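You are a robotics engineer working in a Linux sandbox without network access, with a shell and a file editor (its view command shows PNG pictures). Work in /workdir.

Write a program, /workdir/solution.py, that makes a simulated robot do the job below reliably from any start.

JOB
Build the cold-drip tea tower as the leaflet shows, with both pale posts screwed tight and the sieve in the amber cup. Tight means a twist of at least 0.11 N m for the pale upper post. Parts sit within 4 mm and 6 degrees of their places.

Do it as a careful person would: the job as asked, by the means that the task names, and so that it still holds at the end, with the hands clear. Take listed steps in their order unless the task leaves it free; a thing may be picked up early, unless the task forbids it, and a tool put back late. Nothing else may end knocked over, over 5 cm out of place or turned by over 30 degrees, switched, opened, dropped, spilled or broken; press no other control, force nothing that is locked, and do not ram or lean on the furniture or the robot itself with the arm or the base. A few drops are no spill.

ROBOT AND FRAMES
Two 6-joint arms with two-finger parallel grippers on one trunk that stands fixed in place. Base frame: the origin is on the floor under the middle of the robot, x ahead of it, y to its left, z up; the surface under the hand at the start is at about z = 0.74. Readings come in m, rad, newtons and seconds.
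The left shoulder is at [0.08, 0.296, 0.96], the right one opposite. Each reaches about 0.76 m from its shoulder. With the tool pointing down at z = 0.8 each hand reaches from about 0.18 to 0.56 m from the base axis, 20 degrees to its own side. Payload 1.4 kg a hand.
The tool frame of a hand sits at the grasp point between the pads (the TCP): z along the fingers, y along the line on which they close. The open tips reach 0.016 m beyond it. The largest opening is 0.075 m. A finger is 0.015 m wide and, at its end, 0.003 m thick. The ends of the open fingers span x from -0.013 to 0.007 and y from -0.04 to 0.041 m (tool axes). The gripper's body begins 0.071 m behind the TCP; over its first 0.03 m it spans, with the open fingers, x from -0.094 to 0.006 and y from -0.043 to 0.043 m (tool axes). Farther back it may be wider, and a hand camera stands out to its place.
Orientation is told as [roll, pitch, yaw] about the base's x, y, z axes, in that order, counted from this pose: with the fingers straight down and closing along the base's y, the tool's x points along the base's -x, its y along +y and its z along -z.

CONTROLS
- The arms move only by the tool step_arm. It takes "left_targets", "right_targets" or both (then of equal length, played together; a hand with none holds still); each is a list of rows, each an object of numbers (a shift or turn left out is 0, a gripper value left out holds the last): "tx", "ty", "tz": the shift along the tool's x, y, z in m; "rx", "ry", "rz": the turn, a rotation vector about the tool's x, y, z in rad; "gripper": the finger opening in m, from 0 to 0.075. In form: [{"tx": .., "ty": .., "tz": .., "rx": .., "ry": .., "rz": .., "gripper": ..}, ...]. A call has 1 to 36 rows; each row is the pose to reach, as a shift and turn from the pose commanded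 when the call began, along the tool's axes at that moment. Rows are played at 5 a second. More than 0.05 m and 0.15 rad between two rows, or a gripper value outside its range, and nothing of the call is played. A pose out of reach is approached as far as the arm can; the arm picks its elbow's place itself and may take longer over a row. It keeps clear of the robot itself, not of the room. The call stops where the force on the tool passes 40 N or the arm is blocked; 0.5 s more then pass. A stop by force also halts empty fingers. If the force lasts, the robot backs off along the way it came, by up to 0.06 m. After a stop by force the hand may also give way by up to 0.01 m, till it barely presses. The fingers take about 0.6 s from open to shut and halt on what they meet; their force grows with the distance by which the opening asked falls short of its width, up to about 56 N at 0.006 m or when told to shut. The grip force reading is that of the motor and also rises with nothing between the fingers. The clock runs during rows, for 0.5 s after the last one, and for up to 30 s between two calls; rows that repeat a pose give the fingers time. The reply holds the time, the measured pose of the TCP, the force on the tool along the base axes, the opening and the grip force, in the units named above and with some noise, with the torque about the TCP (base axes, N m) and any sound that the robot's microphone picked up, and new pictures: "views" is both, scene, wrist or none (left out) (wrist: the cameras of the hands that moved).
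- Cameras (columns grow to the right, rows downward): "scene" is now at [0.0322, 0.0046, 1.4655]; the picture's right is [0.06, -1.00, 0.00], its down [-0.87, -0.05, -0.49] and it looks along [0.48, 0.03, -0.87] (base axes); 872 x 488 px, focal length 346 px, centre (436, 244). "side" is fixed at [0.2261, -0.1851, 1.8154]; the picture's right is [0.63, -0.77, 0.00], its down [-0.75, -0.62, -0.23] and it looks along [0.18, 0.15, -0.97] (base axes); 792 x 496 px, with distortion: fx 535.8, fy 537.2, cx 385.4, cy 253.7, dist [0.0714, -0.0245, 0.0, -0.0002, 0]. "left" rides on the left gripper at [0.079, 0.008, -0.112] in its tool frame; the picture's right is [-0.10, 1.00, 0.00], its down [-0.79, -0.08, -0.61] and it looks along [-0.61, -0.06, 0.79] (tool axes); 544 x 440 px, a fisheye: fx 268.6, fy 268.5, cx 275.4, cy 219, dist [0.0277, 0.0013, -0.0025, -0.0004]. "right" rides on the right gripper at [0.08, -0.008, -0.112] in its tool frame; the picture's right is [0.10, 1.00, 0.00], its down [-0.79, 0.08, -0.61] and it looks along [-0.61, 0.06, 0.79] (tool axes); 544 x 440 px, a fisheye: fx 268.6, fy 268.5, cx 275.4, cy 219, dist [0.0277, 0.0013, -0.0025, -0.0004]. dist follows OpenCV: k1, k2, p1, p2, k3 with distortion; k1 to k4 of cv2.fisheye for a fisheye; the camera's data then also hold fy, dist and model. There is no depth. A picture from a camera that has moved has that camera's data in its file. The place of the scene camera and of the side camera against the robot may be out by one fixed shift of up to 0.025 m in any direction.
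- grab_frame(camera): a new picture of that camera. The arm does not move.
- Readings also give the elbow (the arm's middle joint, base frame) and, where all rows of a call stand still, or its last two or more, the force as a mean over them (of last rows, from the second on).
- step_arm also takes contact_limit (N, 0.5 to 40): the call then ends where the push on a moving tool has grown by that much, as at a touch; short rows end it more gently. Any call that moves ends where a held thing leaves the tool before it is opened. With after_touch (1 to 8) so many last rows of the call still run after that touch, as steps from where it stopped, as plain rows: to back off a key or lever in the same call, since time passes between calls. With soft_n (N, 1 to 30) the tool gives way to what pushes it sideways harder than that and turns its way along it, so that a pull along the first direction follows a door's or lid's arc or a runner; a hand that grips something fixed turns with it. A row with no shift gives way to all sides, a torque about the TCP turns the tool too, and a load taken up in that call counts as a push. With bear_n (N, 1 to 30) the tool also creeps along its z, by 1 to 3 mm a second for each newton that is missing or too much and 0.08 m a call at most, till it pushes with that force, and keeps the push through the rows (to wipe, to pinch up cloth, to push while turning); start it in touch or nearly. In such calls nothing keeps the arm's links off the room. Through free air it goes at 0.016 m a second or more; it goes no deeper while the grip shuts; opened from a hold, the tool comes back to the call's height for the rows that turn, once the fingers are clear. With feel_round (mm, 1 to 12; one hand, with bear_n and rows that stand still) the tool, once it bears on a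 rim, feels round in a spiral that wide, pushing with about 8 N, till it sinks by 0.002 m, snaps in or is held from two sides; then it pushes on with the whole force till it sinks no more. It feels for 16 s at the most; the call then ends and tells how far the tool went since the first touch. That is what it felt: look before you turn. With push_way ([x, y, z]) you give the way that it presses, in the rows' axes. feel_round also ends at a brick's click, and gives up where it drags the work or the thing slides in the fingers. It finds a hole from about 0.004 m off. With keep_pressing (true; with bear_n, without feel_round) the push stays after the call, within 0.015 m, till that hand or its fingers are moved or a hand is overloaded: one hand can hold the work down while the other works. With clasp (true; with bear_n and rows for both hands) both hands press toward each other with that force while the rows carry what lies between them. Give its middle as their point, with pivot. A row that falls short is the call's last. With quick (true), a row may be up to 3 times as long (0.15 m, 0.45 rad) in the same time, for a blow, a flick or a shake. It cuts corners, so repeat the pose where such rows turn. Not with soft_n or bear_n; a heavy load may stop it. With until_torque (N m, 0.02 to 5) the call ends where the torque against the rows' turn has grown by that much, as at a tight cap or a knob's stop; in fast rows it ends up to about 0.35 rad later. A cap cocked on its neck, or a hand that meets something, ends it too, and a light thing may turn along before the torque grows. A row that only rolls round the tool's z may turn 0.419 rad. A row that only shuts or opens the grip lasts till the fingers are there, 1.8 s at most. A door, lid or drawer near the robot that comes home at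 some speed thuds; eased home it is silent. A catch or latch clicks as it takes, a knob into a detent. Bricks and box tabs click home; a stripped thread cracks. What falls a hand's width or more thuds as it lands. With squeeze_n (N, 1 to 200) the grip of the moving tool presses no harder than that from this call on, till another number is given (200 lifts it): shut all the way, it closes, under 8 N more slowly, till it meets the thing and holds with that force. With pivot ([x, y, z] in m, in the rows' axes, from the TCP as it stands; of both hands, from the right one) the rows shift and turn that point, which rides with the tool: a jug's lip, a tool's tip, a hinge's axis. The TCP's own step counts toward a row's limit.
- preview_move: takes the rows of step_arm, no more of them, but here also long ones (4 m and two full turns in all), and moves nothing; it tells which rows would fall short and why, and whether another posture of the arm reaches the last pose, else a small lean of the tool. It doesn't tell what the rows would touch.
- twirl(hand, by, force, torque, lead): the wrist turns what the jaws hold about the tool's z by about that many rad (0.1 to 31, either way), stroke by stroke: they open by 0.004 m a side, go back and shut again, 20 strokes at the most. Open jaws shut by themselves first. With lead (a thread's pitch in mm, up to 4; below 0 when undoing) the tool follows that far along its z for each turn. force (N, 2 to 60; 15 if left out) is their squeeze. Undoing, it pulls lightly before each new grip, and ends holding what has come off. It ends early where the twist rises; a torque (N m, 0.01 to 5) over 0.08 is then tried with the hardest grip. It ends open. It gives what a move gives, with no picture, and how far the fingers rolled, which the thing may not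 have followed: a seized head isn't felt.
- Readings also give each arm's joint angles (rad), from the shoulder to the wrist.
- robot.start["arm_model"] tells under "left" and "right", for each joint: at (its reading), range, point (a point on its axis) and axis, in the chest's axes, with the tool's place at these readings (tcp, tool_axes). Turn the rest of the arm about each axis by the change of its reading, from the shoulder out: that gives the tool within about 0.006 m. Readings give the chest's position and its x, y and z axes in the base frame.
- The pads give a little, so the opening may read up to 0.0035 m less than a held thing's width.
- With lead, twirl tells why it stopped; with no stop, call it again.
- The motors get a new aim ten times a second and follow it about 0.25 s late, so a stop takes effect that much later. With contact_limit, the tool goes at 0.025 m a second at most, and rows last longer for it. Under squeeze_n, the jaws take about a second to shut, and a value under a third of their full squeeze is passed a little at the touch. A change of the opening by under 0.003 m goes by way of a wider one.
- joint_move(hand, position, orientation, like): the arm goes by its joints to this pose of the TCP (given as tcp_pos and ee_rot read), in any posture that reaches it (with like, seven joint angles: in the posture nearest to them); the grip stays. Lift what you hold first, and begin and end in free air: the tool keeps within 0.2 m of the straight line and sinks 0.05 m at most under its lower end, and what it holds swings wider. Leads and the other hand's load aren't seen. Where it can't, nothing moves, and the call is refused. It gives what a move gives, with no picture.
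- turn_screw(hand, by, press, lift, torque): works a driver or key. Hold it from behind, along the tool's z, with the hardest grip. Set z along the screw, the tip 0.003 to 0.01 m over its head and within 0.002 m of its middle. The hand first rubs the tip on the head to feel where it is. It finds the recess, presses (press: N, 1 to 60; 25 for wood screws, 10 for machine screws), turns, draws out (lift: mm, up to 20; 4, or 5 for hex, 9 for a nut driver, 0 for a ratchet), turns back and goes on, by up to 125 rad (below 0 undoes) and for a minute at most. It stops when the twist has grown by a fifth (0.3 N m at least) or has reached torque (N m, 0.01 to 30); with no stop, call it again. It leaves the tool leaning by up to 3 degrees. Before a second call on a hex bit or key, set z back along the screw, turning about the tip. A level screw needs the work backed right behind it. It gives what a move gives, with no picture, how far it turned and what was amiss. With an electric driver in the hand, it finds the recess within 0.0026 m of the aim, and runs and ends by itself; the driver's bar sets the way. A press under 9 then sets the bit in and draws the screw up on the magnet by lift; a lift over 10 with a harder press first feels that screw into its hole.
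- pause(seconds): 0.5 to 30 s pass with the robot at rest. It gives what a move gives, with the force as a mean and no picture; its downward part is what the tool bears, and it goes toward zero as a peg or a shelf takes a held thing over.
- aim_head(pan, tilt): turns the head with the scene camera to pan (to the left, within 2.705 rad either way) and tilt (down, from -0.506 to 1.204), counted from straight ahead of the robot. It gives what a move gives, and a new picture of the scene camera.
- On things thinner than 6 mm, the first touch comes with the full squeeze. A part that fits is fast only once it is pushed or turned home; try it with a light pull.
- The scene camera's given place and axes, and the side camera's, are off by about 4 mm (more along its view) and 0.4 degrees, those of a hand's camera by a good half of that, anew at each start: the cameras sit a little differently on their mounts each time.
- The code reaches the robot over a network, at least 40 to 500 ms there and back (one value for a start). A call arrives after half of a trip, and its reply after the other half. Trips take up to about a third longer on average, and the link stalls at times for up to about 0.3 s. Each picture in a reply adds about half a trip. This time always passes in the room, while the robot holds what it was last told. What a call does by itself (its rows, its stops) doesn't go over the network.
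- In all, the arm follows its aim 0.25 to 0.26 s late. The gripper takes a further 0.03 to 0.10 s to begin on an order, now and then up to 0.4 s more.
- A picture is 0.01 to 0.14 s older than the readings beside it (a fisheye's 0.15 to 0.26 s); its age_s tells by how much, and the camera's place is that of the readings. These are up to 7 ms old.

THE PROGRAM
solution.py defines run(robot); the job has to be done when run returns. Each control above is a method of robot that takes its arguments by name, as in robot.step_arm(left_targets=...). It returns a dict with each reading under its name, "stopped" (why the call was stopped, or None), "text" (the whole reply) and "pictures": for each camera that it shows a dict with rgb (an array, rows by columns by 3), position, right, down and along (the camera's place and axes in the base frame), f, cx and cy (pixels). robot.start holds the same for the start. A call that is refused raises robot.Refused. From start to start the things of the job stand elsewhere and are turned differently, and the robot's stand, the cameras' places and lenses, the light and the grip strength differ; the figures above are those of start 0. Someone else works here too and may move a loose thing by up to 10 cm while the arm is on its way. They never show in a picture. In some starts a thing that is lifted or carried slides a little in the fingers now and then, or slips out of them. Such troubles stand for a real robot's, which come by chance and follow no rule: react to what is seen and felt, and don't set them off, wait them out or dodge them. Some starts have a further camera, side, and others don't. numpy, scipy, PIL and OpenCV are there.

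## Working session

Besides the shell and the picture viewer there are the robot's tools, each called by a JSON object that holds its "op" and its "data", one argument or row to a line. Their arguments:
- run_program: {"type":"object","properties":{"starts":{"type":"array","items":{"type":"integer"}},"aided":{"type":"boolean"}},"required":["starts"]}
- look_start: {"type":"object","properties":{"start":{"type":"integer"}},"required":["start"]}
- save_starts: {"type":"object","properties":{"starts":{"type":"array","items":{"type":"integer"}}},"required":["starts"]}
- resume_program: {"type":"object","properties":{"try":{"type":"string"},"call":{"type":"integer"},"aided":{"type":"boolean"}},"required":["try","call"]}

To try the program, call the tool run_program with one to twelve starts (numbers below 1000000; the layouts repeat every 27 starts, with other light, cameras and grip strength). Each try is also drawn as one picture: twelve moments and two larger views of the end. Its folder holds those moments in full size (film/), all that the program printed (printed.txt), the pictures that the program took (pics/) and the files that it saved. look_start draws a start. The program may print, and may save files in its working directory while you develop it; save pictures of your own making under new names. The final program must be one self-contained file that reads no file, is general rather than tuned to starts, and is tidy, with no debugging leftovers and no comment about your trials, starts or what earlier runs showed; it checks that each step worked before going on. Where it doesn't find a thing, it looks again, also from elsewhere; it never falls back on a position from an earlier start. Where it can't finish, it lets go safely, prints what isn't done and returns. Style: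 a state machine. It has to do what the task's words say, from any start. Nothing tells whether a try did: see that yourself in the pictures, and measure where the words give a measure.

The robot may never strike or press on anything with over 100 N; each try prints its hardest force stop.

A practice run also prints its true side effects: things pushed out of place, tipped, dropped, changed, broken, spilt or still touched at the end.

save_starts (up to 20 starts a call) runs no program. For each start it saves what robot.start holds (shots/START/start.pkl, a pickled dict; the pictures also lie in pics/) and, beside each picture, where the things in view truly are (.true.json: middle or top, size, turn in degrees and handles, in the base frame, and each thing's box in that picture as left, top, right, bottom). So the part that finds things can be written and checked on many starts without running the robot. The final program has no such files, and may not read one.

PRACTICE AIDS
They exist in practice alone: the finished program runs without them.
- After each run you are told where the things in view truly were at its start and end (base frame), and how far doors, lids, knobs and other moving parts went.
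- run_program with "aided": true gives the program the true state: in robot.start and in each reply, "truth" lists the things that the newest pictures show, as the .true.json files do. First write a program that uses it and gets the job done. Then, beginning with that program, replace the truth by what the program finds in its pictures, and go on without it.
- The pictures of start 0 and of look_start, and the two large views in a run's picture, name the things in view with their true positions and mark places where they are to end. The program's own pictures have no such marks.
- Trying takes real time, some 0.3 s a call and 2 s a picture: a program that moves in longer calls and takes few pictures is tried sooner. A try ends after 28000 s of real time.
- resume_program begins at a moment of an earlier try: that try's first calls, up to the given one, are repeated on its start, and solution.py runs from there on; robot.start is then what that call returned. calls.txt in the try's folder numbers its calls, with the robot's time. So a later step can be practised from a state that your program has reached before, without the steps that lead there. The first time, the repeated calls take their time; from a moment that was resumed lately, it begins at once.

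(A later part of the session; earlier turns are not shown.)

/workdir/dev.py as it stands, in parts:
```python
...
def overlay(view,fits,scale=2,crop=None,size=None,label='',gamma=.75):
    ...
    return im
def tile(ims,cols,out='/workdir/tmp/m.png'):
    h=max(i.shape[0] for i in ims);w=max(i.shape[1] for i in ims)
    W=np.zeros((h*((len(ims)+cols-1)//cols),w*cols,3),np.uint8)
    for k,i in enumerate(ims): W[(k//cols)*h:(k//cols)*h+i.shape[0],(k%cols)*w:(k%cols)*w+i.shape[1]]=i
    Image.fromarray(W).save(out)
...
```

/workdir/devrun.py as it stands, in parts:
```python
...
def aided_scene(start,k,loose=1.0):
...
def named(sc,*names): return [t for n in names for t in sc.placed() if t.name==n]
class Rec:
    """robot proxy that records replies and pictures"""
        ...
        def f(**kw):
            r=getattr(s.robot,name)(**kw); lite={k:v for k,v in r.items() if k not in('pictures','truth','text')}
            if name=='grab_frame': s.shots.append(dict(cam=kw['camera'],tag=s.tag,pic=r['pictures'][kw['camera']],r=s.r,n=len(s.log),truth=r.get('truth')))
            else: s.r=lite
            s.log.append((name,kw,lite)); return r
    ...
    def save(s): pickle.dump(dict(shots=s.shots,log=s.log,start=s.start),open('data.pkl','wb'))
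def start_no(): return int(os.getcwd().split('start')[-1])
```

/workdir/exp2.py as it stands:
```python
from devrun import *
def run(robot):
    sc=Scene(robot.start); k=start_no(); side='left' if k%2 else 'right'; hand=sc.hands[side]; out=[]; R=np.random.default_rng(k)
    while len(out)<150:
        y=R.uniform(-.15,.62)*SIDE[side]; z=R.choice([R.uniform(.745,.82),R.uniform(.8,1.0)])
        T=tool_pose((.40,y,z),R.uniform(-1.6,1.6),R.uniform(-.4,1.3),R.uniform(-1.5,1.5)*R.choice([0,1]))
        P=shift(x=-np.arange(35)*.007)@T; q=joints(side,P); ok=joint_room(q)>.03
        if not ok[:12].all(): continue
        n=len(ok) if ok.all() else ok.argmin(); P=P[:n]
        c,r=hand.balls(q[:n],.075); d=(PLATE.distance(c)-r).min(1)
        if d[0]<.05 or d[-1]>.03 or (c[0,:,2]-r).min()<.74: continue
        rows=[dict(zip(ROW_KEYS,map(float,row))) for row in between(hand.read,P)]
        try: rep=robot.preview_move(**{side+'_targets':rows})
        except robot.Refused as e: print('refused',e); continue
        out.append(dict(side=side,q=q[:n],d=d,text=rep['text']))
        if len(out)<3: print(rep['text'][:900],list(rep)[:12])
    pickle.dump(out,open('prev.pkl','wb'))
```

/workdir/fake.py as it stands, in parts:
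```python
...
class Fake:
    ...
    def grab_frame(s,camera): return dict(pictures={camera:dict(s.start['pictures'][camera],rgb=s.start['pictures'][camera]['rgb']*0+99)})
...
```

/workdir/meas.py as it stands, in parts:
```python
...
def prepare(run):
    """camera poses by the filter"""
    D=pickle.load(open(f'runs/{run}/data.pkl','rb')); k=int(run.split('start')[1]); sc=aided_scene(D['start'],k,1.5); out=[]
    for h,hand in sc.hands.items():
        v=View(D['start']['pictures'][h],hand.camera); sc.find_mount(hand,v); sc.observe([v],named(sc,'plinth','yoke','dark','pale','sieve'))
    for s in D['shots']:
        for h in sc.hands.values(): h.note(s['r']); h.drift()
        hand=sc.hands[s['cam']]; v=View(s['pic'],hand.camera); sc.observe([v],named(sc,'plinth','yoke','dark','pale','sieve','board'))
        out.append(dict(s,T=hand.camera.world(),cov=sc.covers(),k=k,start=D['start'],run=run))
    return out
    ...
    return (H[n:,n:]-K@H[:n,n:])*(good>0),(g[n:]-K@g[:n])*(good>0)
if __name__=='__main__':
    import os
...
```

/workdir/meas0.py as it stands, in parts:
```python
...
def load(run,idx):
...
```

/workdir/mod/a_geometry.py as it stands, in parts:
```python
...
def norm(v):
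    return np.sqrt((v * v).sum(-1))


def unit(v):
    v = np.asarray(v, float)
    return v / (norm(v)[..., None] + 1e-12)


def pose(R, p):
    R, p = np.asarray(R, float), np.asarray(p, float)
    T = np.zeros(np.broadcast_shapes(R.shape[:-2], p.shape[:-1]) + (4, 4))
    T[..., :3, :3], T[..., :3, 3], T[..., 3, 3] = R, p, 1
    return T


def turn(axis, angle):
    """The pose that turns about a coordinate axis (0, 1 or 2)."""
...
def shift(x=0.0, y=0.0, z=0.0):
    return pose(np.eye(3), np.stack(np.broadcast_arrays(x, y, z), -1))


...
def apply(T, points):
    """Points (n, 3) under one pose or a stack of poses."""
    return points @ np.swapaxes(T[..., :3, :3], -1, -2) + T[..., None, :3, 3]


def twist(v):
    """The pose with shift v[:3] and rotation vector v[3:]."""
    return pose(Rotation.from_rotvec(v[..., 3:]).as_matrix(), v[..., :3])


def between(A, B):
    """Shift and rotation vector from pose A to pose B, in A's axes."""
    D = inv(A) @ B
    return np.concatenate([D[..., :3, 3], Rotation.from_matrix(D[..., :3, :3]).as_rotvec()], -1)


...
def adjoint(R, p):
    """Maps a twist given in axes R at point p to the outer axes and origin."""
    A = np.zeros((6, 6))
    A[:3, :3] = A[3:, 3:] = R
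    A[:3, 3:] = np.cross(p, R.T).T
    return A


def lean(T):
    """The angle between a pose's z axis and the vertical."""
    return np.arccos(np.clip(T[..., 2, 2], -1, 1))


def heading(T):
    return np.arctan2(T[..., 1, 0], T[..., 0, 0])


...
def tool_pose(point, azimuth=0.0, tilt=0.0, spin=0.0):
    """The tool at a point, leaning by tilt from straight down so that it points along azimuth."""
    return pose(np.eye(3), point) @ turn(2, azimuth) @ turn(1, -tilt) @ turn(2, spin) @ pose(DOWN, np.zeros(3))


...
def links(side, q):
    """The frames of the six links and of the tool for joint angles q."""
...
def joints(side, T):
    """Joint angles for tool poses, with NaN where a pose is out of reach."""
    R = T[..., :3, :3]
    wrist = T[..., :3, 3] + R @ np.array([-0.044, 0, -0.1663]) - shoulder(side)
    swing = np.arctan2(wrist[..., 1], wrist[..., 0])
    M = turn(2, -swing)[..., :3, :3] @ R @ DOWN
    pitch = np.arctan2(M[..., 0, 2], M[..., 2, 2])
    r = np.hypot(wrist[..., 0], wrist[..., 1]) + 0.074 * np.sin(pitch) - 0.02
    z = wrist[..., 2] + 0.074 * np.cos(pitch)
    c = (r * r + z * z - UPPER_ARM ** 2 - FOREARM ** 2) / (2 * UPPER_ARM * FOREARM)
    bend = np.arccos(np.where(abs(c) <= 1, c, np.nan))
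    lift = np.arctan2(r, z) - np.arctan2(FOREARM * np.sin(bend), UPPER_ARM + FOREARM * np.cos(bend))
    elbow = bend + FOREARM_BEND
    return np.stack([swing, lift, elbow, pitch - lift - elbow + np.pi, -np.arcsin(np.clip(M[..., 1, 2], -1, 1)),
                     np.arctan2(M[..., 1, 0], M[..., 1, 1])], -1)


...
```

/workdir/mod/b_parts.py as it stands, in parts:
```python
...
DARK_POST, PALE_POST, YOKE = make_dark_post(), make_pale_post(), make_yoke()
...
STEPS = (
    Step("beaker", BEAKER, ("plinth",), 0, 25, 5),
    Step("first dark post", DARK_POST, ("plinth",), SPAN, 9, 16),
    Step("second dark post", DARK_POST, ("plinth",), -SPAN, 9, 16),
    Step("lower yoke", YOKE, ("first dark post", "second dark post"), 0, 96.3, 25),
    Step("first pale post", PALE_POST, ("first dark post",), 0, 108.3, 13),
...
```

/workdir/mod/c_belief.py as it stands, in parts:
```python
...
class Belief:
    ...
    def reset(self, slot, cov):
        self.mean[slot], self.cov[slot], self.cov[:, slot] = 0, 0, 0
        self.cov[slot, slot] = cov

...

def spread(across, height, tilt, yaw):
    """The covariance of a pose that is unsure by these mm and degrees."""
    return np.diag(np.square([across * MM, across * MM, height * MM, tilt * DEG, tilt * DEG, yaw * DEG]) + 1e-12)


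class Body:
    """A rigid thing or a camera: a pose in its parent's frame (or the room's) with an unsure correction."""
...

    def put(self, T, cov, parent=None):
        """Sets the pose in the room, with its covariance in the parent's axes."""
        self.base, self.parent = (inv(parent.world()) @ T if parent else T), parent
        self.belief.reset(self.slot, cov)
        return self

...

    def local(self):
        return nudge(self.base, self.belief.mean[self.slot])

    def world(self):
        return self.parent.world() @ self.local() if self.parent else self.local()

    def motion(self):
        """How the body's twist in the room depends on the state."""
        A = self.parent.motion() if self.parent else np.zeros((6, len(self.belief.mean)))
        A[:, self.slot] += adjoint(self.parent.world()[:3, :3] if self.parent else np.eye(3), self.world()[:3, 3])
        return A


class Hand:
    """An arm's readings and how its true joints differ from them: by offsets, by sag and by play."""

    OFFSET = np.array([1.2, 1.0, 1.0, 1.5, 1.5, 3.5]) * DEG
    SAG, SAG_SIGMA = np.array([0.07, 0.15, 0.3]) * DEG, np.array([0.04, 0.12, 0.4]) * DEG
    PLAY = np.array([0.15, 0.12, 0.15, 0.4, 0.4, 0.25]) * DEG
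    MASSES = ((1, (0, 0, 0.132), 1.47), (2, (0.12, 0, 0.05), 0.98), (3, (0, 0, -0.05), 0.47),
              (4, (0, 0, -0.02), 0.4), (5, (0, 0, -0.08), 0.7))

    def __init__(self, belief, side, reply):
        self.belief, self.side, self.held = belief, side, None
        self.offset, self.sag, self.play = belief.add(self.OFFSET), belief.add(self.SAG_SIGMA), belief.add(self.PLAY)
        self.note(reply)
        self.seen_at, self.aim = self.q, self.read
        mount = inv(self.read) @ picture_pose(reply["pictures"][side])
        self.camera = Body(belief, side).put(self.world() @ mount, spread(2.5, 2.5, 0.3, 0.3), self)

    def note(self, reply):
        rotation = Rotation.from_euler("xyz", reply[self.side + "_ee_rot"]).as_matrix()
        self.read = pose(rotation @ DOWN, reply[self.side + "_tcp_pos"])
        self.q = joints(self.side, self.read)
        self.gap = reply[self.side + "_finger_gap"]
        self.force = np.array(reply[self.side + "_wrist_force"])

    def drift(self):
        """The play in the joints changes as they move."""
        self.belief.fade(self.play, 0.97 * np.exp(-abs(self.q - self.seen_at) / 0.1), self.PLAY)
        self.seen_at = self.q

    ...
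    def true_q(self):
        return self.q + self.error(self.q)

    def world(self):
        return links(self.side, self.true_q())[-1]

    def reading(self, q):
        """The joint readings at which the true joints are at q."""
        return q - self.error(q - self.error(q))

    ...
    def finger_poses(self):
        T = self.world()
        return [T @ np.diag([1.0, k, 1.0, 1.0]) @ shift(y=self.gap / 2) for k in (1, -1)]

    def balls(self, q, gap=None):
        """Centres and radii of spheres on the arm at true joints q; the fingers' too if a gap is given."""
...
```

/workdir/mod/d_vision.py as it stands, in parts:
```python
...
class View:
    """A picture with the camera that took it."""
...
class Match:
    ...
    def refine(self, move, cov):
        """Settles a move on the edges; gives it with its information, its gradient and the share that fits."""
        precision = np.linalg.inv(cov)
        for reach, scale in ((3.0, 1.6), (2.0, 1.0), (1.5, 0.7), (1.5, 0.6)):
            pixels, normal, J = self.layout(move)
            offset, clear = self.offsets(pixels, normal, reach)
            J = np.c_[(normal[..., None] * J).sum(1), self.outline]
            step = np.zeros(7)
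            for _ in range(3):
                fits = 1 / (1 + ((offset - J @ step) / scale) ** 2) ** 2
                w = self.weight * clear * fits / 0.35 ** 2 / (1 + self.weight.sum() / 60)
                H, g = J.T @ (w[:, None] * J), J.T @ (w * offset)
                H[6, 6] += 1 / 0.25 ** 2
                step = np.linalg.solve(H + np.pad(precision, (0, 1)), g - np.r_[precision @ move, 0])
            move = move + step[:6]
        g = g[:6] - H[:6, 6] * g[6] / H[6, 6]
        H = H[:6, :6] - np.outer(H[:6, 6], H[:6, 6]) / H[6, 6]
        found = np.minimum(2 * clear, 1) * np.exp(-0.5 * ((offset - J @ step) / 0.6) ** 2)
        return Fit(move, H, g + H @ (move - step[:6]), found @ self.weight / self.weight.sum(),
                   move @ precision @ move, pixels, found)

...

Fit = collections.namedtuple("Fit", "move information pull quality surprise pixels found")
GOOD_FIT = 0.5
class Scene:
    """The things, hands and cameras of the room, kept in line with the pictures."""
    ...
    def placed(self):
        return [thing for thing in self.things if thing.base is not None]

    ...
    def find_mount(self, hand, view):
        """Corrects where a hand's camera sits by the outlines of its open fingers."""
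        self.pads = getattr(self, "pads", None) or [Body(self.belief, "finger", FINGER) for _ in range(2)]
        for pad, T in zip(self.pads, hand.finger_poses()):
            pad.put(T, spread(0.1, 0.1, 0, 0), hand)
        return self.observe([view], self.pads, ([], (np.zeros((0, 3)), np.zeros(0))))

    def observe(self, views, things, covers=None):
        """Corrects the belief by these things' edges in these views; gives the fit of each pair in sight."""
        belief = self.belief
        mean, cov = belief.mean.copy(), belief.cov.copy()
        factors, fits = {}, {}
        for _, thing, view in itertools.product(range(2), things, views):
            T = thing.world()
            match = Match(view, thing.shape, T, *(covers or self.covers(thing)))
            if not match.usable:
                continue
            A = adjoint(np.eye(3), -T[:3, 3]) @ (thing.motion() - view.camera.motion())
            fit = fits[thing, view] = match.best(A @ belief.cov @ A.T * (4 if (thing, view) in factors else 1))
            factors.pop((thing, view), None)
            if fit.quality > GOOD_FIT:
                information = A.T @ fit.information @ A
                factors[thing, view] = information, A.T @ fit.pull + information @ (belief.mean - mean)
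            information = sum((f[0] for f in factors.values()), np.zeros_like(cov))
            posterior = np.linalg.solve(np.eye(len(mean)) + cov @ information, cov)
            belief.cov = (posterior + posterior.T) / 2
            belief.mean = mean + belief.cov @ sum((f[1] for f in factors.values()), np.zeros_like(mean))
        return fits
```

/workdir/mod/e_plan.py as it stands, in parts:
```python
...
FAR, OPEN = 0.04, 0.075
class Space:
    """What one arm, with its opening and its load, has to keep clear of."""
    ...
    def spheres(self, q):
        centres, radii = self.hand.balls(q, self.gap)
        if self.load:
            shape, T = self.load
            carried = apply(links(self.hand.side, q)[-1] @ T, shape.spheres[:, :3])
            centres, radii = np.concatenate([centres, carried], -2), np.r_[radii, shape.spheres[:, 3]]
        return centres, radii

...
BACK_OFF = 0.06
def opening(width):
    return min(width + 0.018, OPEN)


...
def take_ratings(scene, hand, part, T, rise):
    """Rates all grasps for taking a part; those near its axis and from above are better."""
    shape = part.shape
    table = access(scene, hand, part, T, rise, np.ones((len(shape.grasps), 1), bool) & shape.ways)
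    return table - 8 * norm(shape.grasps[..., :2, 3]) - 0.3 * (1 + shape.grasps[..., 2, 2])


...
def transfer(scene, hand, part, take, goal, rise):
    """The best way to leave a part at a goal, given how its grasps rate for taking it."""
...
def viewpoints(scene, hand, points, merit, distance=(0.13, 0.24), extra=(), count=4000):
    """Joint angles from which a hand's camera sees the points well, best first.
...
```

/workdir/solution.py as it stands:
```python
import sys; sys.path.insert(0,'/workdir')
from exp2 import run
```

```bash
cd /workdir; export OMP_NUM_THREADS=1; python3 - <<'E'
s=open('mod/c_belief.py').read()
a=s.index('    def put(self'); b=s.index('    def local(self')
s=s[:a]+'''    def put(self, T, cov, parent=None, frame=None):
        """Sets the pose in the room anew; from now on the body moves with its parent."""
        self.base, self.parent = (inv(parent.world()) @ T if parent else T), parent
        self.belief.reset(self.slot, 0)
        self.loosen(cov, frame)
        return self

    def loosen(self, cov, frame=None):
        """Makes the pose less sure, by a covariance in the given frame or in the room's axes."""
        frame = shift(*self.world()[:3, 3]) if frame is None else frame
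        A = np.linalg.solve(self.own_motion(), adjoint(frame[:3, :3], frame[:3, 3]))
        self.belief.cov[self.slot, self.slot] += A @ cov @ A.T

'''+s[b:]
a=s.index('    def motion(self):\n        """How the body'); b=s.index('class Hand')
s=s[:a]+'''    def own_motion(self):
        return adjoint(self.parent.world()[:3, :3] if self.parent else np.eye(3), self.world()[:3, 3])

    def motion(self):
        """How the body's twist in the room depends on the state."""
        A = self.parent.motion() if self.parent else np.zeros((6, len(self.belief.mean)))
        A[:, self.slot] += self.own_motion()
        return A


'''+s[b:]
s=s.replace("self.seen_at, self.aim = self.q, self.read","self.seen_at, self.command = self.q, self.read")
s=s.replace("self.belief.mean, self.cov[slot]","self.belief.mean, self.cov[slot]")
s=s.replace('''def spread(across, height, tilt, yaw):
    """The covariance of a pose that is unsure by these mm and degrees."""
    return np.diag(np.square([across * MM, across * MM, height * MM, tilt * DEG, tilt * DEG, yaw * DEG]) + 1e-12)''','''def unsure(shifts, turns):
    """The covariance of a pose that is unsure by these mm and degrees along and about its axes."""
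    return np.diag(np.square(np.r_[np.array(shifts) * MM, np.array(turns) * DEG]) + 1e-12)


def spread(across, height, tilt, yaw):
    return unsure((across, across, height), (tilt, tilt, yaw))''')
s=s.replace("        self.camera = Body(belief, side).put(","        self.pads = [Body(belief, \"finger\", FINGER) for _ in range(2)]\n        self.camera = Body(belief, side).put(")
open('mod/c_belief.py','w').write(s)
s=open('mod/d_vision.py').read()
a=s.index('        self.pads = getattr'); b=s.index('    def observe(')
s=s[:a]+'''        for pad, T in zip(hand.pads, hand.finger_poses()):
            pad.put(T, spread(0.1, 0.1, 0, 0), hand)
        return self.observe([view], hand.pads, ([], (np.zeros((0, 3)), np.zeros(0))))

'''+s[b:]
s=s.replace("        return Fit(move, H, g + H @ (move - step[:6]), found @ self.weight / self.weight.sum(),\n                   move @ precision @ move, pixels, found)","        return Fit(move, H, g + H @ (move - step[:6]), found @ self.weight / self.weight.sum(),\n                   move @ precision @ move, self.share, pixels, found)")
s=s.replace('"move information pull quality surprise pixels found"','"move information pull quality surprise share pixels found"')
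open('mod/d_vision.py','w').write(s)
E
cat > mod/f_motion.py <<'E'
from e_plan import *

# ---------------------------------------------------------------- moving and looking

ROW_KEYS = ("tx", "ty", "tz", "rx", "ry", "rz")


class Trouble(Exception):
    """A step did not go as it should."""


class Arms:
    """Moves the hands to true poses in the room and takes pictures."""

    def __init__(self, robot, scene):
        self.robot, self.scene, self.reply = robot, scene, robot.start

    def call(self, control, **arguments):
        try:
            self.reply = getattr(self.robot, control)(**arguments)
        except self.robot.Refused as refusal:
            raise Trouble(f"a move was refused ({refusal})") from None
        for hand in self.scene.hands.values():
            hand.note(self.reply)
        return self.reply

    def play(self, hand, commands, gap=None, **options):
        """Plays commanded poses as rows; gives why that stopped early, or None."""
        for first in range(0, len(commands), 36):
            part = np.array(commands[first:first + 36])
            rows = [dict(zip(ROW_KEYS, map(float, row))) for row in between(hand.command, part)]
            rows = rows if gap is None else [dict(row, gripper=float(gap)) for row in rows]
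            reply = self.call("step_arm", **{hand.side + "_targets": rows}, **options)
            stopped = reply["stopped"] or next((key for key in reply if "out of reach" in key), None)
            hand.command = hand.read if stopped else part[-1]
            if stopped:
                return stopped
        return None

    def as_read(self, hand, T):
        """How a hand reads when it truly is at T."""
        q = joints(hand.side, T)
        if np.isnan(q).any():
            raise Trouble("a pose is out of reach")
        return links(hand.side, hand.reading(q))[-1]

    def line(self, hand, T, step=0.012, gap=None, **options):
        """Goes straight to a true pose, allowing for how the hand now trails its command."""
        way = between(hand.read, self.as_read(hand, T))
        n = int(max(norm(way[:3]) / step, norm(way[3:]) / 0.1)) + 1
        return self.play(hand, hand.command @ twist(np.arange(1, n + 1)[:, None] / n * way), gap, **options)

    def travel(self, hand, q, gap=None):
        """Goes to true joint angles by a route that is clear of everything."""
        route = Space(self.scene, hand, max(gap or 0, hand.gap)).route(q)
        if route is None:
            raise Trouble("no clear way")
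        route, commanded = hand.reading(route), joints(hand.side, hand.command)
        route[0] = np.where(np.isnan(commanded), route[0], commanded)
        commands = []
        for a, b in zip(route, route[1:]):
            poses = links(hand.side, np.linspace(a, b, 20))[-1]
            strides = between(poses[:-1], poses[1:])
            n = int(19 * max(norm(strides[:, :3]).max() / 0.04, norm(strides[:, 3:]).max() / 0.135)) + 1
            shares = np.r_[0.4 / n, np.arange(1, n) / n, 1 - 0.4 / n, 1]
            commands += list(links(hand.side, a + shares[:, None] * (b - a))[-1])
        stopped = self.play(hand, commands, gap)
        if stopped:
            raise Trouble(f"a move was cut short ({stopped})")

    def grip(self, hand, gap, squeeze=None):
        return self.play(hand, [hand.command], gap, **({"squeeze_n": squeeze} if squeeze else {}))

    def views(self, cameras):
        """New pictures from these cameras, with the arms at rest."""
        self.call("pause", seconds=0.5)
        for hand in self.scene.hands.values():
            hand.drift()
        return [View(self.robot.grab_frame(camera=c.name)["pictures"][c.name], c) for c in cameras]
E
cat > mod/g_skills.py <<'E'
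from f_motion import *

# ---------------------------------------------------------------- handling parts

TOUCH = 12


def log(*words):
    pass


class Skills:
    def __init__(self, robot):
        self.scene = Scene(robot.start)
        self.arms = Arms(robot, self.scene)
        self.built = {}

    def goal(self, step):
        """Where a step's part belongs, going by where its supports are now."""
        places = [self.built[name].world() @ shift(step.x * MM, 0, step.z * MM) for name in step.on]
        if len(places) == 1:
            return places[0]
        a, b = (T[:3, 3] for T in places)
        return shift(*(a + b) / 2) @ turn(2, np.arctan2(a[1] - b[1], a[0] - b[0]))

    def look(self, hands, wanted=()):
        """Takes pictures and corrects the belief by what is near; gives the best fit of each wanted thing."""
        views = self.arms.views([hand.camera for hand in hands])
        eyes = np.array([hand.camera.world()[:3, 3] for hand in hands])
        near = [t for t in self.scene.placed() if t not in wanted and norm(eyes - t.world()[:3, 3]).min() < 0.35]
        fits = self.scene.observe(views, near + list(wanted))
        return [max((fits[t, v].quality for v in views if (t, v) in fits), default=0) for t in wanted]

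    def park(self, hand):
        self.arms.travel(hand, joints(hand.side, tool_pose((0.24, 0.46 * SIDE[hand.side], 0.99), 0.5 * SIDE[hand.side])))

    def go(self, hand, T, gap=None, then=()):
        """Travels to a true pose, first moving the other hand aside if it is in the way of it or what follows."""
        other, q = self.scene.other(hand), joints(hand.side, np.array([T, *then]))
        if np.isnan(q).any():
            raise Trouble("a pose is out of reach")
        centres, radii = Space(self.scene, hand, gap or hand.gap).spheres(q)
        others, sizes = other.balls(other.true_q(), other.gap)
        if (cdist(centres.reshape(-1, 3), others) - sizes - np.tile(radii, len(q))[:, None]).min() < 0.035:
            self.park(other)
        self.arms.travel(hand, q[0], gap)

    def watch(self, hand, points, worker, poses):
        """Brings a hand's camera to see points from the side, clear of where the worker is and will be."""
        own = unit((poses[0] @ worker.camera.local())[:3, 3] - points.mean(0))
        centres, radii = Space(self.scene, worker, worker.gap + 0.02).spheres(joints(worker.side, np.array(poses)))
        reserved = [(centres.reshape(-1, 3), np.tile(radii, len(poses)))]

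        def merit(ways):
            return -abs(ways @ own) - 2 * abs(ways[:, 2] - 0.35)

        for q in viewpoints(self.scene, hand, points, merit, extra=reserved)[:3]:
            try:
                self.arms.travel(hand, q, OPEN)
                return True
            except Trouble as trouble:
                log("watch", trouble)
        return False

    def take(self, plan, rise):
        hand, part, arms = plan.hand, plan.part, self.arms
        self.go(hand, part.world() @ plan.grasp @ shift(z=-BACK_OFF), opening(plan.width), [part.world() @ plan.grasp])
        for back in (0.03, 0.008, 0.0):
            if back:
                part.loosen(spread(1, 0, 0, 1))
                quality, = self.look([hand], [part])
                log("seen", quality)
                if quality < GOOD_FIT:
                    raise Trouble(f"the {part.name} is not where it was")
            wanted = part.world() @ plan.grasp @ shift(z=-back)
            stopped = arms.line(hand, wanted)
            log("approach", back, between(wanted, hand.world()), stopped)
        miss = between(part.world() @ plan.grasp, hand.world()) * [1, 0, 1, 0, 1, 0]
        arms.grip(hand, 0, part.shape.squeeze)
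        log("gap", hand.gap, plan.width)
        if abs(hand.gap - plan.width) > 0.004:
            raise Trouble(f"the {part.name} is not between the fingers")
        part.put(hand.world() @ inv(plan.grasp @ twist(miss)), unsure((1.2, 0.3, 1.2), (0.7, 2, 0.7)), hand, hand.world())
        part.loosen(spread(0, 0, 0, 2))
        hand.held = part
        stopped = arms.line(hand, shift(z=rise) @ hand.world(), 0.008)
        quality, = self.look([hand], [part])
        log("held", quality, between(plan.grasp, inv(part.local())), stopped)

    def place(self, plan, step):
        hand, part, arms = plan.hand, plan.part, self.arms
        other, entry = self.scene.other(hand), step.entry * MM
        way = inv(self.goal(step)) @ plan.goal

        def tool(height):
            return self.goal(step) @ shift(z=height) @ turn(2, heading(way)) @ inv(part.local())

        self.go(hand, tool(entry + 0.025), then=[tool(0)])
        points = apply(self.goal(step) @ shift(z=entry / 2), part.shape.curves[::10, :3] * [1, 1, 0.3])
        eyes = [hand, other][:1 + self.watch(other, points, hand, [tool(entry + 0.025), tool(0), tool(0) @ shift(z=-BACK_OFF)])]
        supports = [self.built[name] for name in step.on]
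        for height in (entry + 0.012, entry + 0.004):
            part.loosen(unsure((0.5, 0.1, 0.5), (0.2, 1, 0.2)), hand.world())
            log("fits", self.look(eyes, supports + [part]))
            stopped = arms.line(hand, tool(height), 0.005)
            log("hover", between(self.goal(step) @ shift(z=height) @ turn(2, heading(way)), part.world()), stopped)
        log("fits", self.look(eyes, supports + [part]))
        log("above", between(self.goal(step) @ shift(z=height) @ turn(2, heading(way)), part.world()))
        stopped = arms.line(hand, tool(-0.001), 0.004, contact_limit=TOUCH)
        log("down", between(self.goal(step) @ turn(2, heading(way)), part.world()), stopped, hand.force)
        part.loosen(unsure((1.5, 0.2, 1.5), (0.5, 2, 0.5)), hand.world())
        self.built["plinth"].loosen(spread(0.5, 0, 0, 0.3))
        log("fits", self.look(eyes, supports + [part]))
        log("seated", between(self.goal(step) @ turn(2, heading(way)), part.world()))
        return eyes

    def release(self, plan, support, eyes):
        hand, part, arms = plan.hand, plan.part, self.arms
        arms.grip(hand, opening(plan.width))
        hand.held = None
        part.put(part.world(), spread(1, 1.5, 1.5, 2), support)
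        arms.line(hand, hand.world() @ shift(z=-BACK_OFF))
        return self.look(eyes, [part])
E
cat > devkit.py <<'E'
# logging, overlays and checkpoints for development runs
from devrun import *
import g_skills,b_parts,b_shapes,d_vision,io
from g_skills import *
SH={id(v):k for m in (b_shapes,b_parts) for k,v in vars(m).items() if isinstance(v,Shape)}
class P(pickle.Pickler):
    def persistent_id(s,o): return SH.get(id(o)) if isinstance(o,Shape) else ('robot' if isinstance(o,Rec) else None)
def checkpoint(obj,name):
    obj.arms.reply={}; P(open(f'ck_{name}.pkl','wb')).dump(obj); log('CHECKPOINT',name)
def restore(path,rec):
    class U(pickle.Unpickler):
        def persistent_load(s,k): return rec if k=='robot' else getattr(b_parts,k)
    return U(open('/workdir/runs/'+path,'rb')).load()
STATE=dict(rec=None,n=0)
def fmt(w):
    if isinstance(w,np.ndarray) and w.shape==(6,): return '[%s mm %s deg]'%(' '.join('%.1f'%x for x in w[:3]/MM),' '.join('%.1f'%x for x in w[3:]/DEG))
    if isinstance(w,(float,np.floating)): return '%.3g'%w
    if isinstance(w,(list,tuple)): return '('+' '.join(map(fmt,w))+')'
    return str(w)[:110]
def log(*w):
    r=STATE['rec']; open('log.txt','a').write(f"c{len(r.log)} p{STATE['n']} t{r.r.get('time_s',0):.0f} "+' '.join(fmt(x) for x in w if x is not None)+'\n')
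_observe=Scene.observe
def observe(self,views,things,covers=None):
    fits=_observe(self,views,things,covers); os.makedirs('ov',exist_ok=True)
    for v in views:
        F=[(t,f) for (t,w),f in fits.items() if w is v]; STATE['n']+=1
        im=overlay(v,[f for _,f in F],2,label=f"p{STATE['n']} {v.camera.name} "+' '.join(f'{t.name[:5]}{f.quality:.2f}' for t,f in F[::-1]))
        cv2.imwrite(f"ov/{STATE['n']}.jpg",im[...,::-1],[1,88])
    return fits
def instrument(robot):
    rec=Rec(robot); STATE['rec']=rec; Scene.observe=observe
    for m in list(sys.modules.values()):
        if getattr(m,'__file__','') and '/workdir/mod/' in (m.__file__ or '') and hasattr(m,'log'): m.log=log
    return rec
E
cat > ov.py <<'E'
# usage: ov.py run cols scale n[:l,t,w,h] ...   (crop in overlay pixels)
from dev import *
ims=[]
for a in sys.argv[4:]:
    n,*c=a.split(':')
    for k in (range(*map(int,n.split('-'))) if '-' in n else [int(n)]):
        im=cv2.imread(f'runs/{sys.argv[1]}/ov/{k}.jpg')[...,::-1]
        if c: l,t,w,h=map(int,c[0].split(',')); im=im[t:t+h,l:l+w]
        im=cv2.resize(im,None,fx=float(sys.argv[3]),fy=float(sys.argv[3]),interpolation=cv2.INTER_AREA); cv2.putText(im,str(k),(3,im.shape[0]-5),0,.5,(255,255,0),1); ims.append(im)
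tile(ims,int(sys.argv[2]))
E
cat > exp3.py <<'E'
from devkit import *
def run(robot):
    rec=instrument(robot)
    try: work(rec)
    finally: rec.save()
def work(rec):
    sk=Skills(rec); sc=sk.scene=sk.arms.scene=aided_scene(rec.start,start_no()); sk.built['plinth']=named(sc,'plinth')[0]
    for h,hand in sc.hands.items():
        v=View(rec.start['pictures'][h],hand.camera); sc.find_mount(hand,v); sc.observe([v],named(sc,'plinth','board','yoke'))
    for st in STEPS[:5]:
        plans=[transfer(sc,hand,part,take_ratings(sc,hand,part,part.world(),.03),sk.goal(st),st.entry*MM+.02) for part in sc.placed() if part.shape is st.shape and part not in sk.built.values() for hand in sc.hands.values()]
        plan=max(plans,key=lambda p:p.rating); log('STEP',st.name,plan.hand.side,plan.rating,lean(plan.grasp@pose(DOWN,[0,0,0]))/DEG,plan.width)
        sk.take(plan,.035); eyes=sk.place(plan,st); sk.built[st.name]=plan.part
        if st.shape is PALE_POST: sk.plan=plan; checkpoint(sk,'pale'); return
        log('released',sk.release(plan,sk.built[st.on[0]],eyes),between(sk.goal(st),plan.part.world()))
E
sed -i 's/exp2/exp3/' solution.py; echo done
```

```text
done
```

{"op": "run_program", "data": {
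  "starts": [3],
  "aided": true
}}

```text
start 3: the program ran to its end; ended at 228 s after 167 calls; force stops 0; side effects: tower high is still touched; picture: runs/012_start3/film.png
truly, at the start (base frame, m): tower plinth middle [0.315, 0.029, 0.755], turned 3.0 degrees; dark lower post middle [0.479, 0.369, 0.811], turned -95.0 degrees; dark lower post middle [0.474, 0.31, 0.811], turned -95.0 degrees; wooden yoke middle [0.379, 0.28, 0.754], turned 67.0 degrees; wooden yoke middle [0.513, 0.049, 0.746], turned -21.0 degrees; glass beaker middle [0.277, -0.353, 0.769], turned -7.0 degrees; amber brewing cup middle [0.518, -0.415, 0.77], turned -105.0 degrees; steel sieve middle [0.558, -0.134, 0.765], turned -15.0 degrees; blue water flask middle [0.537, -0.329, 0.776], turned -80.0 degrees; wooden flask lid middle [0.268, -0.238, 0.754], turned -1.0 degrees; pale upper post middle [0.467, 0.24, 0.795], turned 85.0 degrees; pale upper post middle [0.461, 0.18, 0.795], turned 85.0 degrees; post board middle [0.406, 0.281, 0.753], turned -95.0 degrees; glassware board middle [0.416, -0.258, 0.75], turned -90.0 degrees
truly, at the end (base frame, m): tower plinth middle [0.315, 0.029, 0.755], turned 3.0 degrees; dark lower post middle [0.378, 0.03, 0.81], turned -177.0 degrees; dark lower post middle [0.253, 0.025, 0.81], turned -177.0 degrees; wooden yoke middle [0.316, 0.026, 0.852], turned 2.0 degrees; wooden yoke middle [0.513, 0.049, 0.746], turned -21.0 degrees; glass beaker middle [0.315, 0.03, 0.795], turned 33.0 degrees; amber brewing cup middle [0.518, -0.415, 0.77], turned -105.0 degrees; steel sieve middle [0.558, -0.134, 0.765], turned -15.0 degrees; blue water flask middle [0.537, -0.329, 0.776], turned -80.0 degrees; wooden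 flask lid middle [0.268, -0.238, 0.754], turned -1.0 degrees; pale upper post middle [0.38, 0.027, 0.91], turned 48.0 degrees; pale upper post middle [0.461, 0.18, 0.795], turned 85.0 degrees; glassware board middle [0.416, -0.258, 0.75], turned -90.0 degrees; post board middle [0.406, 0.281, 0.753], turned -95.0 degrees; tower leaflet middle [0.758, -0.143, 0.873], turned -80.0 degrees
```

```bash
cd /workdir; cat runs/012_start3/log.txt
```

```text
c0 p4 t0 STEP beaker right -0.408 15 0.054
c3 p5 t6 seen 0.64
c4 p5 t7 approach 0.03 [-0.5 2.0 -1.2 mm 0.0 0.7 0.2 deg]
c6 p6 t8 seen 0.606
c7 p6 t10 approach 0.008 [2.2 -0.3 -2.0 mm 0.0 0.5 0.1 deg]
c8 p6 t11 approach 0 [-0.2 -0.5 -0.3 mm -0.0 -0.2 -0.3 deg]
c9 p6 t13 gap 0.0535 0.054
c12 p7 t16 held 0.653 [-0.3 -0.1 1.6 mm -0.2 -0.7 0.0 deg]
c17 p9 t28 fits (0.669 0.612)
c18 p9 t31 hover [-2.0 -0.6 1.0 mm -0.6 0.5 -0.0 deg]
c21 p11 t32 fits (0.79 0.768)
c22 p11 t34 hover [-2.4 -0.6 -2.7 mm -0.1 0.5 0.1 deg]
c25 p13 t36 fits (0.783 0.752)
c25 p13 t36 above [-2.6 -0.8 -4.1 mm 0.1 0.5 0.0 deg]
c26 p13 t38 down [-0.1 1.4 1.8 mm 0.2 0.1 -0.1 deg] [-1.5 -1.   0.2]
c29 p15 t39 fits (0.817 0.755)
c29 p15 t39 seated [0.4 0.9 2.3 mm 0.0 0.2 0.1 deg]
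c34 p17 t44 released (0.808) [-0.2 2.0 1.3 mm 0.9 0.1 29.2 deg]
c34 p17 t44 STEP first dark post left -0.466 45 0.021
c37 p18 t51 seen 0.864
c38 p18 t53 approach 0.03 [6.6 -0.4 -2.3 mm 0.5 1.0 -0.5 deg]
c40 p19 t54 seen 0.877
c41 p19 t56 approach 0.008 [2.1 -0.3 -0.5 mm 0.3 0.4 -0.3 deg]
c42 p19 t57 approach 0 [-1.2 0.2 0.2 mm 0.1 -0.0 0.0 deg]
c43 p19 t59 gap 0.0201 0.021
c46 p20 t62 held 0.825 [-2.8 -0.1 0.2 mm 0.0 -0.6 0.7 deg]
c52 p22 t78 fits (0.751 0.779)
c53 p22 t80 hover [3.1 -3.8 0.7 mm -0.7 -0.4 -0.4 deg]
c56 p24 t82 fits (0.713 0.786)
c57 p24 t84 hover [2.1 0.5 0.3 mm 0.1 -0.0 -0.9 deg]
c60 p26 t85 fits (0.719 0.76)
c60 p26 t85 above [0.3 1.3 0.6 mm 0.3 0.3 -1.0 deg]
c61 p26 t88 down [0.9 1.7 0.2 mm 0.2 -0.1 -0.2 deg] [0.  1.1 3.6]
c64 p28 t90 fits (0.742 0.83)
c64 p28 t90 seated [0.4 1.1 0.7 mm -0.1 -0.0 -0.5 deg]
c69 p30 t96 released (0.855) [-0.3 -1.2 0.8 mm -0.1 0.6 179.3 deg]
c69 p30 t96 STEP second dark post left -0.469 30 0.021
c72 p31 t103 seen 0.845
c73 p31 t105 approach 0.03 [2.9 0.8 -2.5 mm 0.2 1.1 0.0 deg]
c75 p32 t106 seen 0.841
c76 p32 t108 approach 0.008 [1.0 1.2 -1.2 mm -0.0 0.4 1.1 deg]
c77 p32 t109 approach 0 [0.1 0.2 -0.6 mm -0.1 -0.1 0.2 deg]
c78 p32 t110 gap 0.0205 0.021
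c81 p33 t113 held 0.775 [-0.6 -0.1 -0.2 mm -0.1 -0.4 0.4 deg]
c86 p35 t126 fits (0.691 0.768)
c87 p35 t129 hover [-1.8 -1.2 1.0 mm -0.2 0.5 0.1 deg]
c90 p37 t130 fits (0.661 0.744)
c91 p37 t132 hover [0.6 -1.1 -1.2 mm -0.3 -0.1 -0.1 deg]
c94 p39 t133 fits (0.681 0.738)
c94 p39 t133 above [0.4 -0.5 0.3 mm -0.5 -0.3 -0.2 deg]
c95 p39 t137 down [-0.3 6.4 2.5 mm 1.3 0.0 -0.1 deg] [-0.2  0.2  6.7]
c98 p41 t138 fits (0.663 0.778)
c98 p41 t138 seated [0.2 -0.2 3.0 mm -4.3 -0.1 -0.3 deg]
c103 p43 t143 released (0.884) [-0.3 0.4 0.7 mm 0.1 -0.2 179.6 deg]
c103 p43 t143 STEP lower yoke left -0.445 15 0.0595
c106 p44 t151 seen 0.84
c107 p44 t153 approach 0.03 [3.0 2.7 -0.4 mm -0.7 0.8 -0.8 deg]
c109 p45 t154 seen 0.837
c110 p45 t156 approach 0.008 [-1.5 1.6 -2.2 mm -0.5 0.3 0.0 deg]
c111 p45 t157 approach 0 [0.6 -0.5 -0.2 mm -0.1 -0.0 0.2 deg]
c112 p45 t158 gap 0.0581 0.0595
c115 p46 t161 held 0.775 [0.3 -0.2 1.3 mm -0.5 -0.2 0.6 deg]
c121 p48 t176 fits (0.867 0.893 0.775)
c122 p48 t178 hover [-2.5 4.5 0.1 mm 1.0 0.4 0.0 deg]
c125 p50 t179 fits (0.86 0.873 0.943)
c126 p50 t182 hover [-0.0 0.1 1.7 mm -0.1 0.2 -0.0 deg]
c129 p52 t183 fits (0.852 0.892 0.932)
c129 p52 t183 above [-0.8 -0.8 0.3 mm -0.2 0.2 -0.1 deg]
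c130 p52 t186 down [-0.3 -0.7 0.3 mm -0.3 0.1 -0.1 deg] [0.1 0.5 2. ]
c133 p54 t187 fits (0.807 0.89 0.839)
c133 p54 t187 seated [-0.3 -1.1 0.3 mm -0.2 -0.1 0.2 deg]
c138 p56 t193 released (0.838) [-0.4 -0.8 0.2 mm -0.1 0.0 0.3 deg]
c138 p56 t193 STEP first pale post left -0.444 30 0.021
c141 p57 t198 seen 0.83
c142 p57 t200 approach 0.03 [1.5 -0.6 -2.0 mm 0.2 0.3 -0.4 deg]
c144 p58 t201 seen 0.815
c145 p58 t203 approach 0.008 [2.5 -0.8 -0.8 mm -0.1 0.4 -0.1 deg]
c146 p58 t204 approach 0 [-0.6 -0.0 0.1 mm -0.1 -0.1 0.3 deg]
c147 p58 t205 gap 0.0203 0.021
c150 p59 t208 held 0.793 [-1.2 -0.0 1.3 mm -1.2 -1.0 -0.7 deg]
c155 p61 t216 fits (0.852 0.821)
c156 p61 t218 hover [0.3 4.9 -0.3 mm 0.5 -0.0 0.2 deg]
c159 p63 t219 fits (0.874 0.813)
c160 p63 t222 hover [-0.1 0.6 -2.1 mm 0.5 0.0 0.1 deg]
c163 p65 t223 fits (0.873 0.832)
c163 p65 t223 above [-1.1 0.3 -1.9 mm 0.5 0.1 -0.1 deg]
c164 p65 t226 down [-1.6 -3.9 4.1 mm -0.5 -0.1 -0.4 deg] [-0.1 -0.5  8.5]
c167 p67 t227 fits (0.847 0.836)
c167 p67 t227 seated [-0.4 -2.7 4.7 mm 1.6 -0.5 0.0 deg]
c167 p67 t227 CHECKPOINT pale
```

View /workdir/runs/012_start3/film.png

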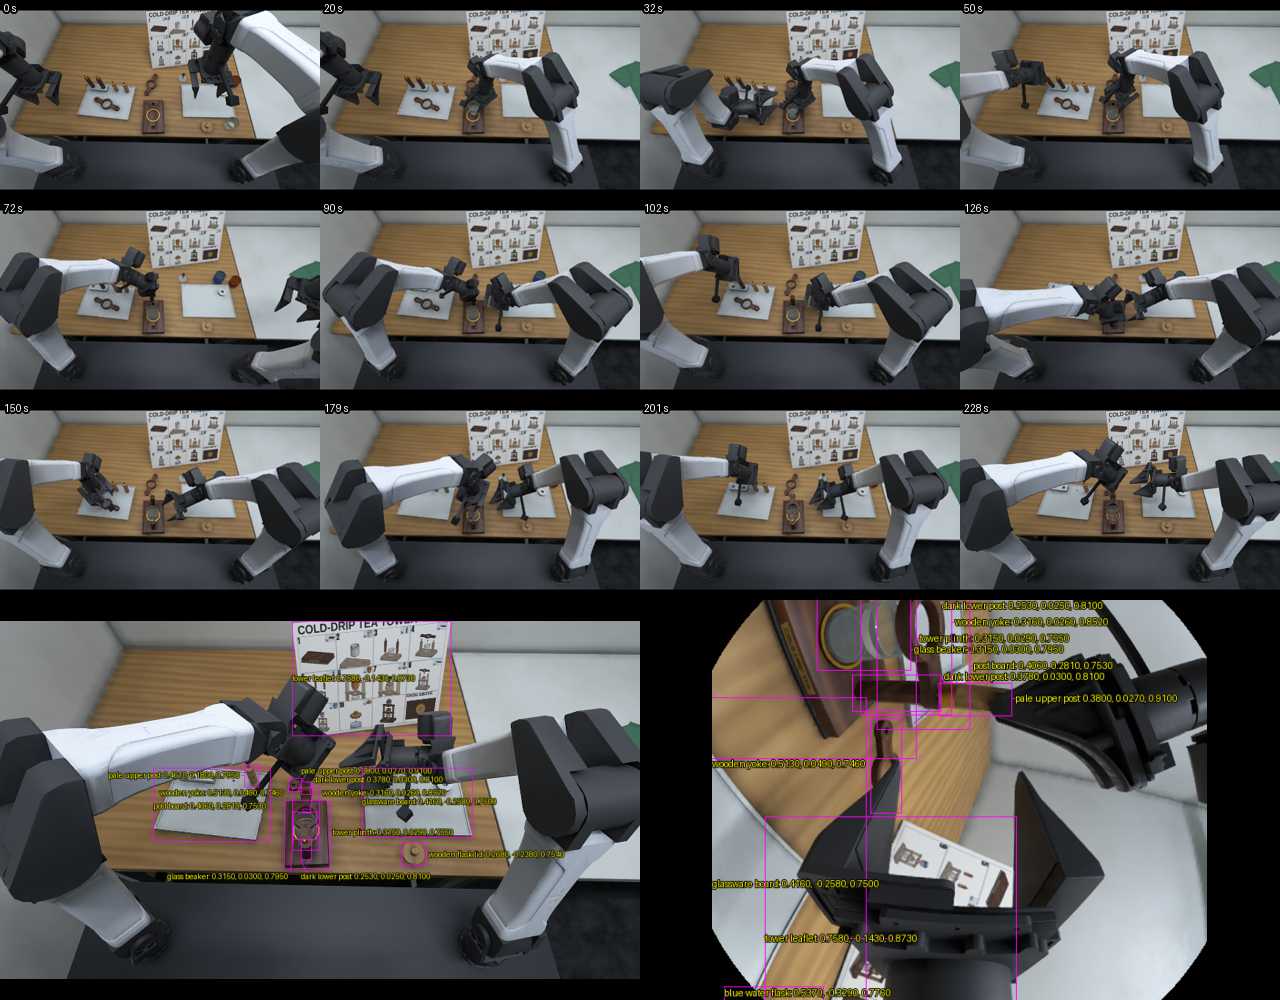

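```bash
cd /workdir; export OMP_NUM_THREADS=1; cat > an7.py <<'E'
from devrun import *
def track(run):
    D=pickle.load(open(f'runs/{run}/data.pkl','rb')); rd=lambda r,h: pose(Rotation.from_euler('xyz',r[h+'_ee_rot']).as_matrix()@DOWN,r[h+'_tcp_pos'])
    cmd={h:rd(D['start'],h) for h in SIDE}; prev=D['start']; out=[]
    for i,(name,kw,r) in enumerate(D['log']):
        if name=='grab_frame': continue
        for h in SIDE:
            if h+'_targets' in kw:
                P=np.array([cmd[h]]+[cmd[h]@twist(np.array([row[k] for k in ROW_KEYS])) for row in kw[h+'_targets']]); cmd[h]=P[-1]
                if r['stopped']: cmd[h]=rd(r,h); continue
                out.append(dict(i=i,h=h,Q=joints(h,P),q0=joints(h,rd(prev,h)),q=joints(h,rd(r,h)),kw={k:v for k,v in kw.items() if 'targets' not in k},later=None,dt=r['time_s']-prev['time_s'],F=r[h+'_wrist_force']))
                nx=D['log'][i+1] if i+1<len(D['log']) else None
                if nx and nx[0]=='pause': out[-1]['later']=joints(h,rd(nx[2],h))
        prev=r
    return out
if __name__=='__main__':
  O=track(sys.argv[1]); im=np.full((800,1500,3),255,np.uint8)
  for j in range(6):
    ox,oy=(j%3)*500+250,(j//3)*400+200; cv2.line(im,(ox-240,oy),(ox+240,oy),(0,0,0)); cv2.line(im,(ox,oy-190),(ox,oy+190),(0,0,0)); cv2.putText(im,f'J{j+1}',(ox-240,oy-170),0,.6,(0,0,0))
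    for v in (-1,-.5,.5,1): cv2.line(im,(ox-240,int(oy-v*150)),(ox+240,int(oy-v*150)),(220,220,220))
    for o in O:
        d=(o['Q'][-1]-o['Q'][max(0,len(o['Q'])-5)])[j]/DEG; x=int(ox+np.arcsinh(d*2)*55); e=(o['Q'][-1]-o['q'])[j]/DEG
        cv2.circle(im,(x,int(oy-e*150)),3,(0,0,255) if 'contact_limit' in o['kw'] else (255,0,0) if o['h']=='left' else (0,160,0),-1)
        if o['later'] is not None: cv2.line(im,(x,int(oy-e*150)),(x,int(oy-(o['Q'][-1]-o['later'])[j]/DEG*150)),(0,0,0))
  Image.fromarray(im).save('tmp/m.png')
E
python3 an7.py 012_start3
```

```text
(no output)
```

View /workdir/tmp/m.png

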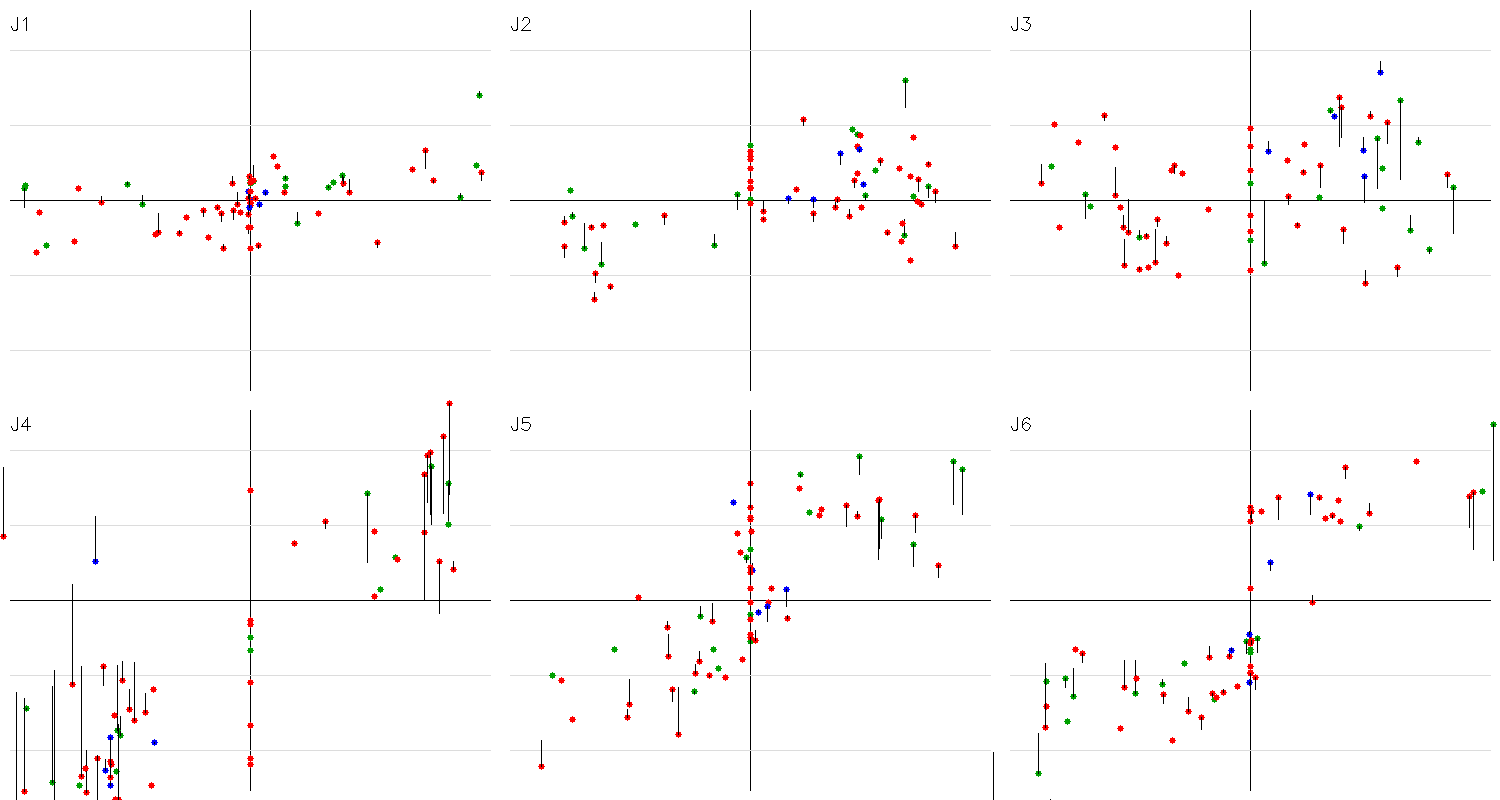

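```bash
cd /workdir; cat > exp4.py <<'E'
from devkit import *
def run(robot):
    rec=instrument(robot); sc=Scene(rec.start); arms=Arms(rec,sc); hand=sc.hands['left']; R=np.random.default_rng(1); out=[]
    for trial in range(8):
        T=tool_pose((R.uniform(.35,.5),R.uniform(0,.15),.93),R.uniform(-.8,.2),R.uniform(.4,.9)); arms.travel(hand,joints('left',T))
        for k,(d,step) in enumerate(((0,0),(.013,.005),(.008,.002),(.008,.001),(.002,.001))):
            if k:
                goal=shift(R.normal(0,.001),R.normal(0,.001),-d)@hand.command; way=between(hand.command,goal); n=int(d/step)+1
                arms.play(hand,hand.command@twist(np.arange(1,n+1)[:,None]/n*way))
            E=[]
            for j in range(9):
                E.append(np.r_[hand.read[:3,3]-hand.command[:3,3],hand.q-joints('left',hand.command)])
                if j<8: arms.call('pause',seconds=.5)
            out.append(E)
    np.save('e.npy',out)
E
sed -i 's/exp3/exp4/' solution.py
```

```text
(no output)
```

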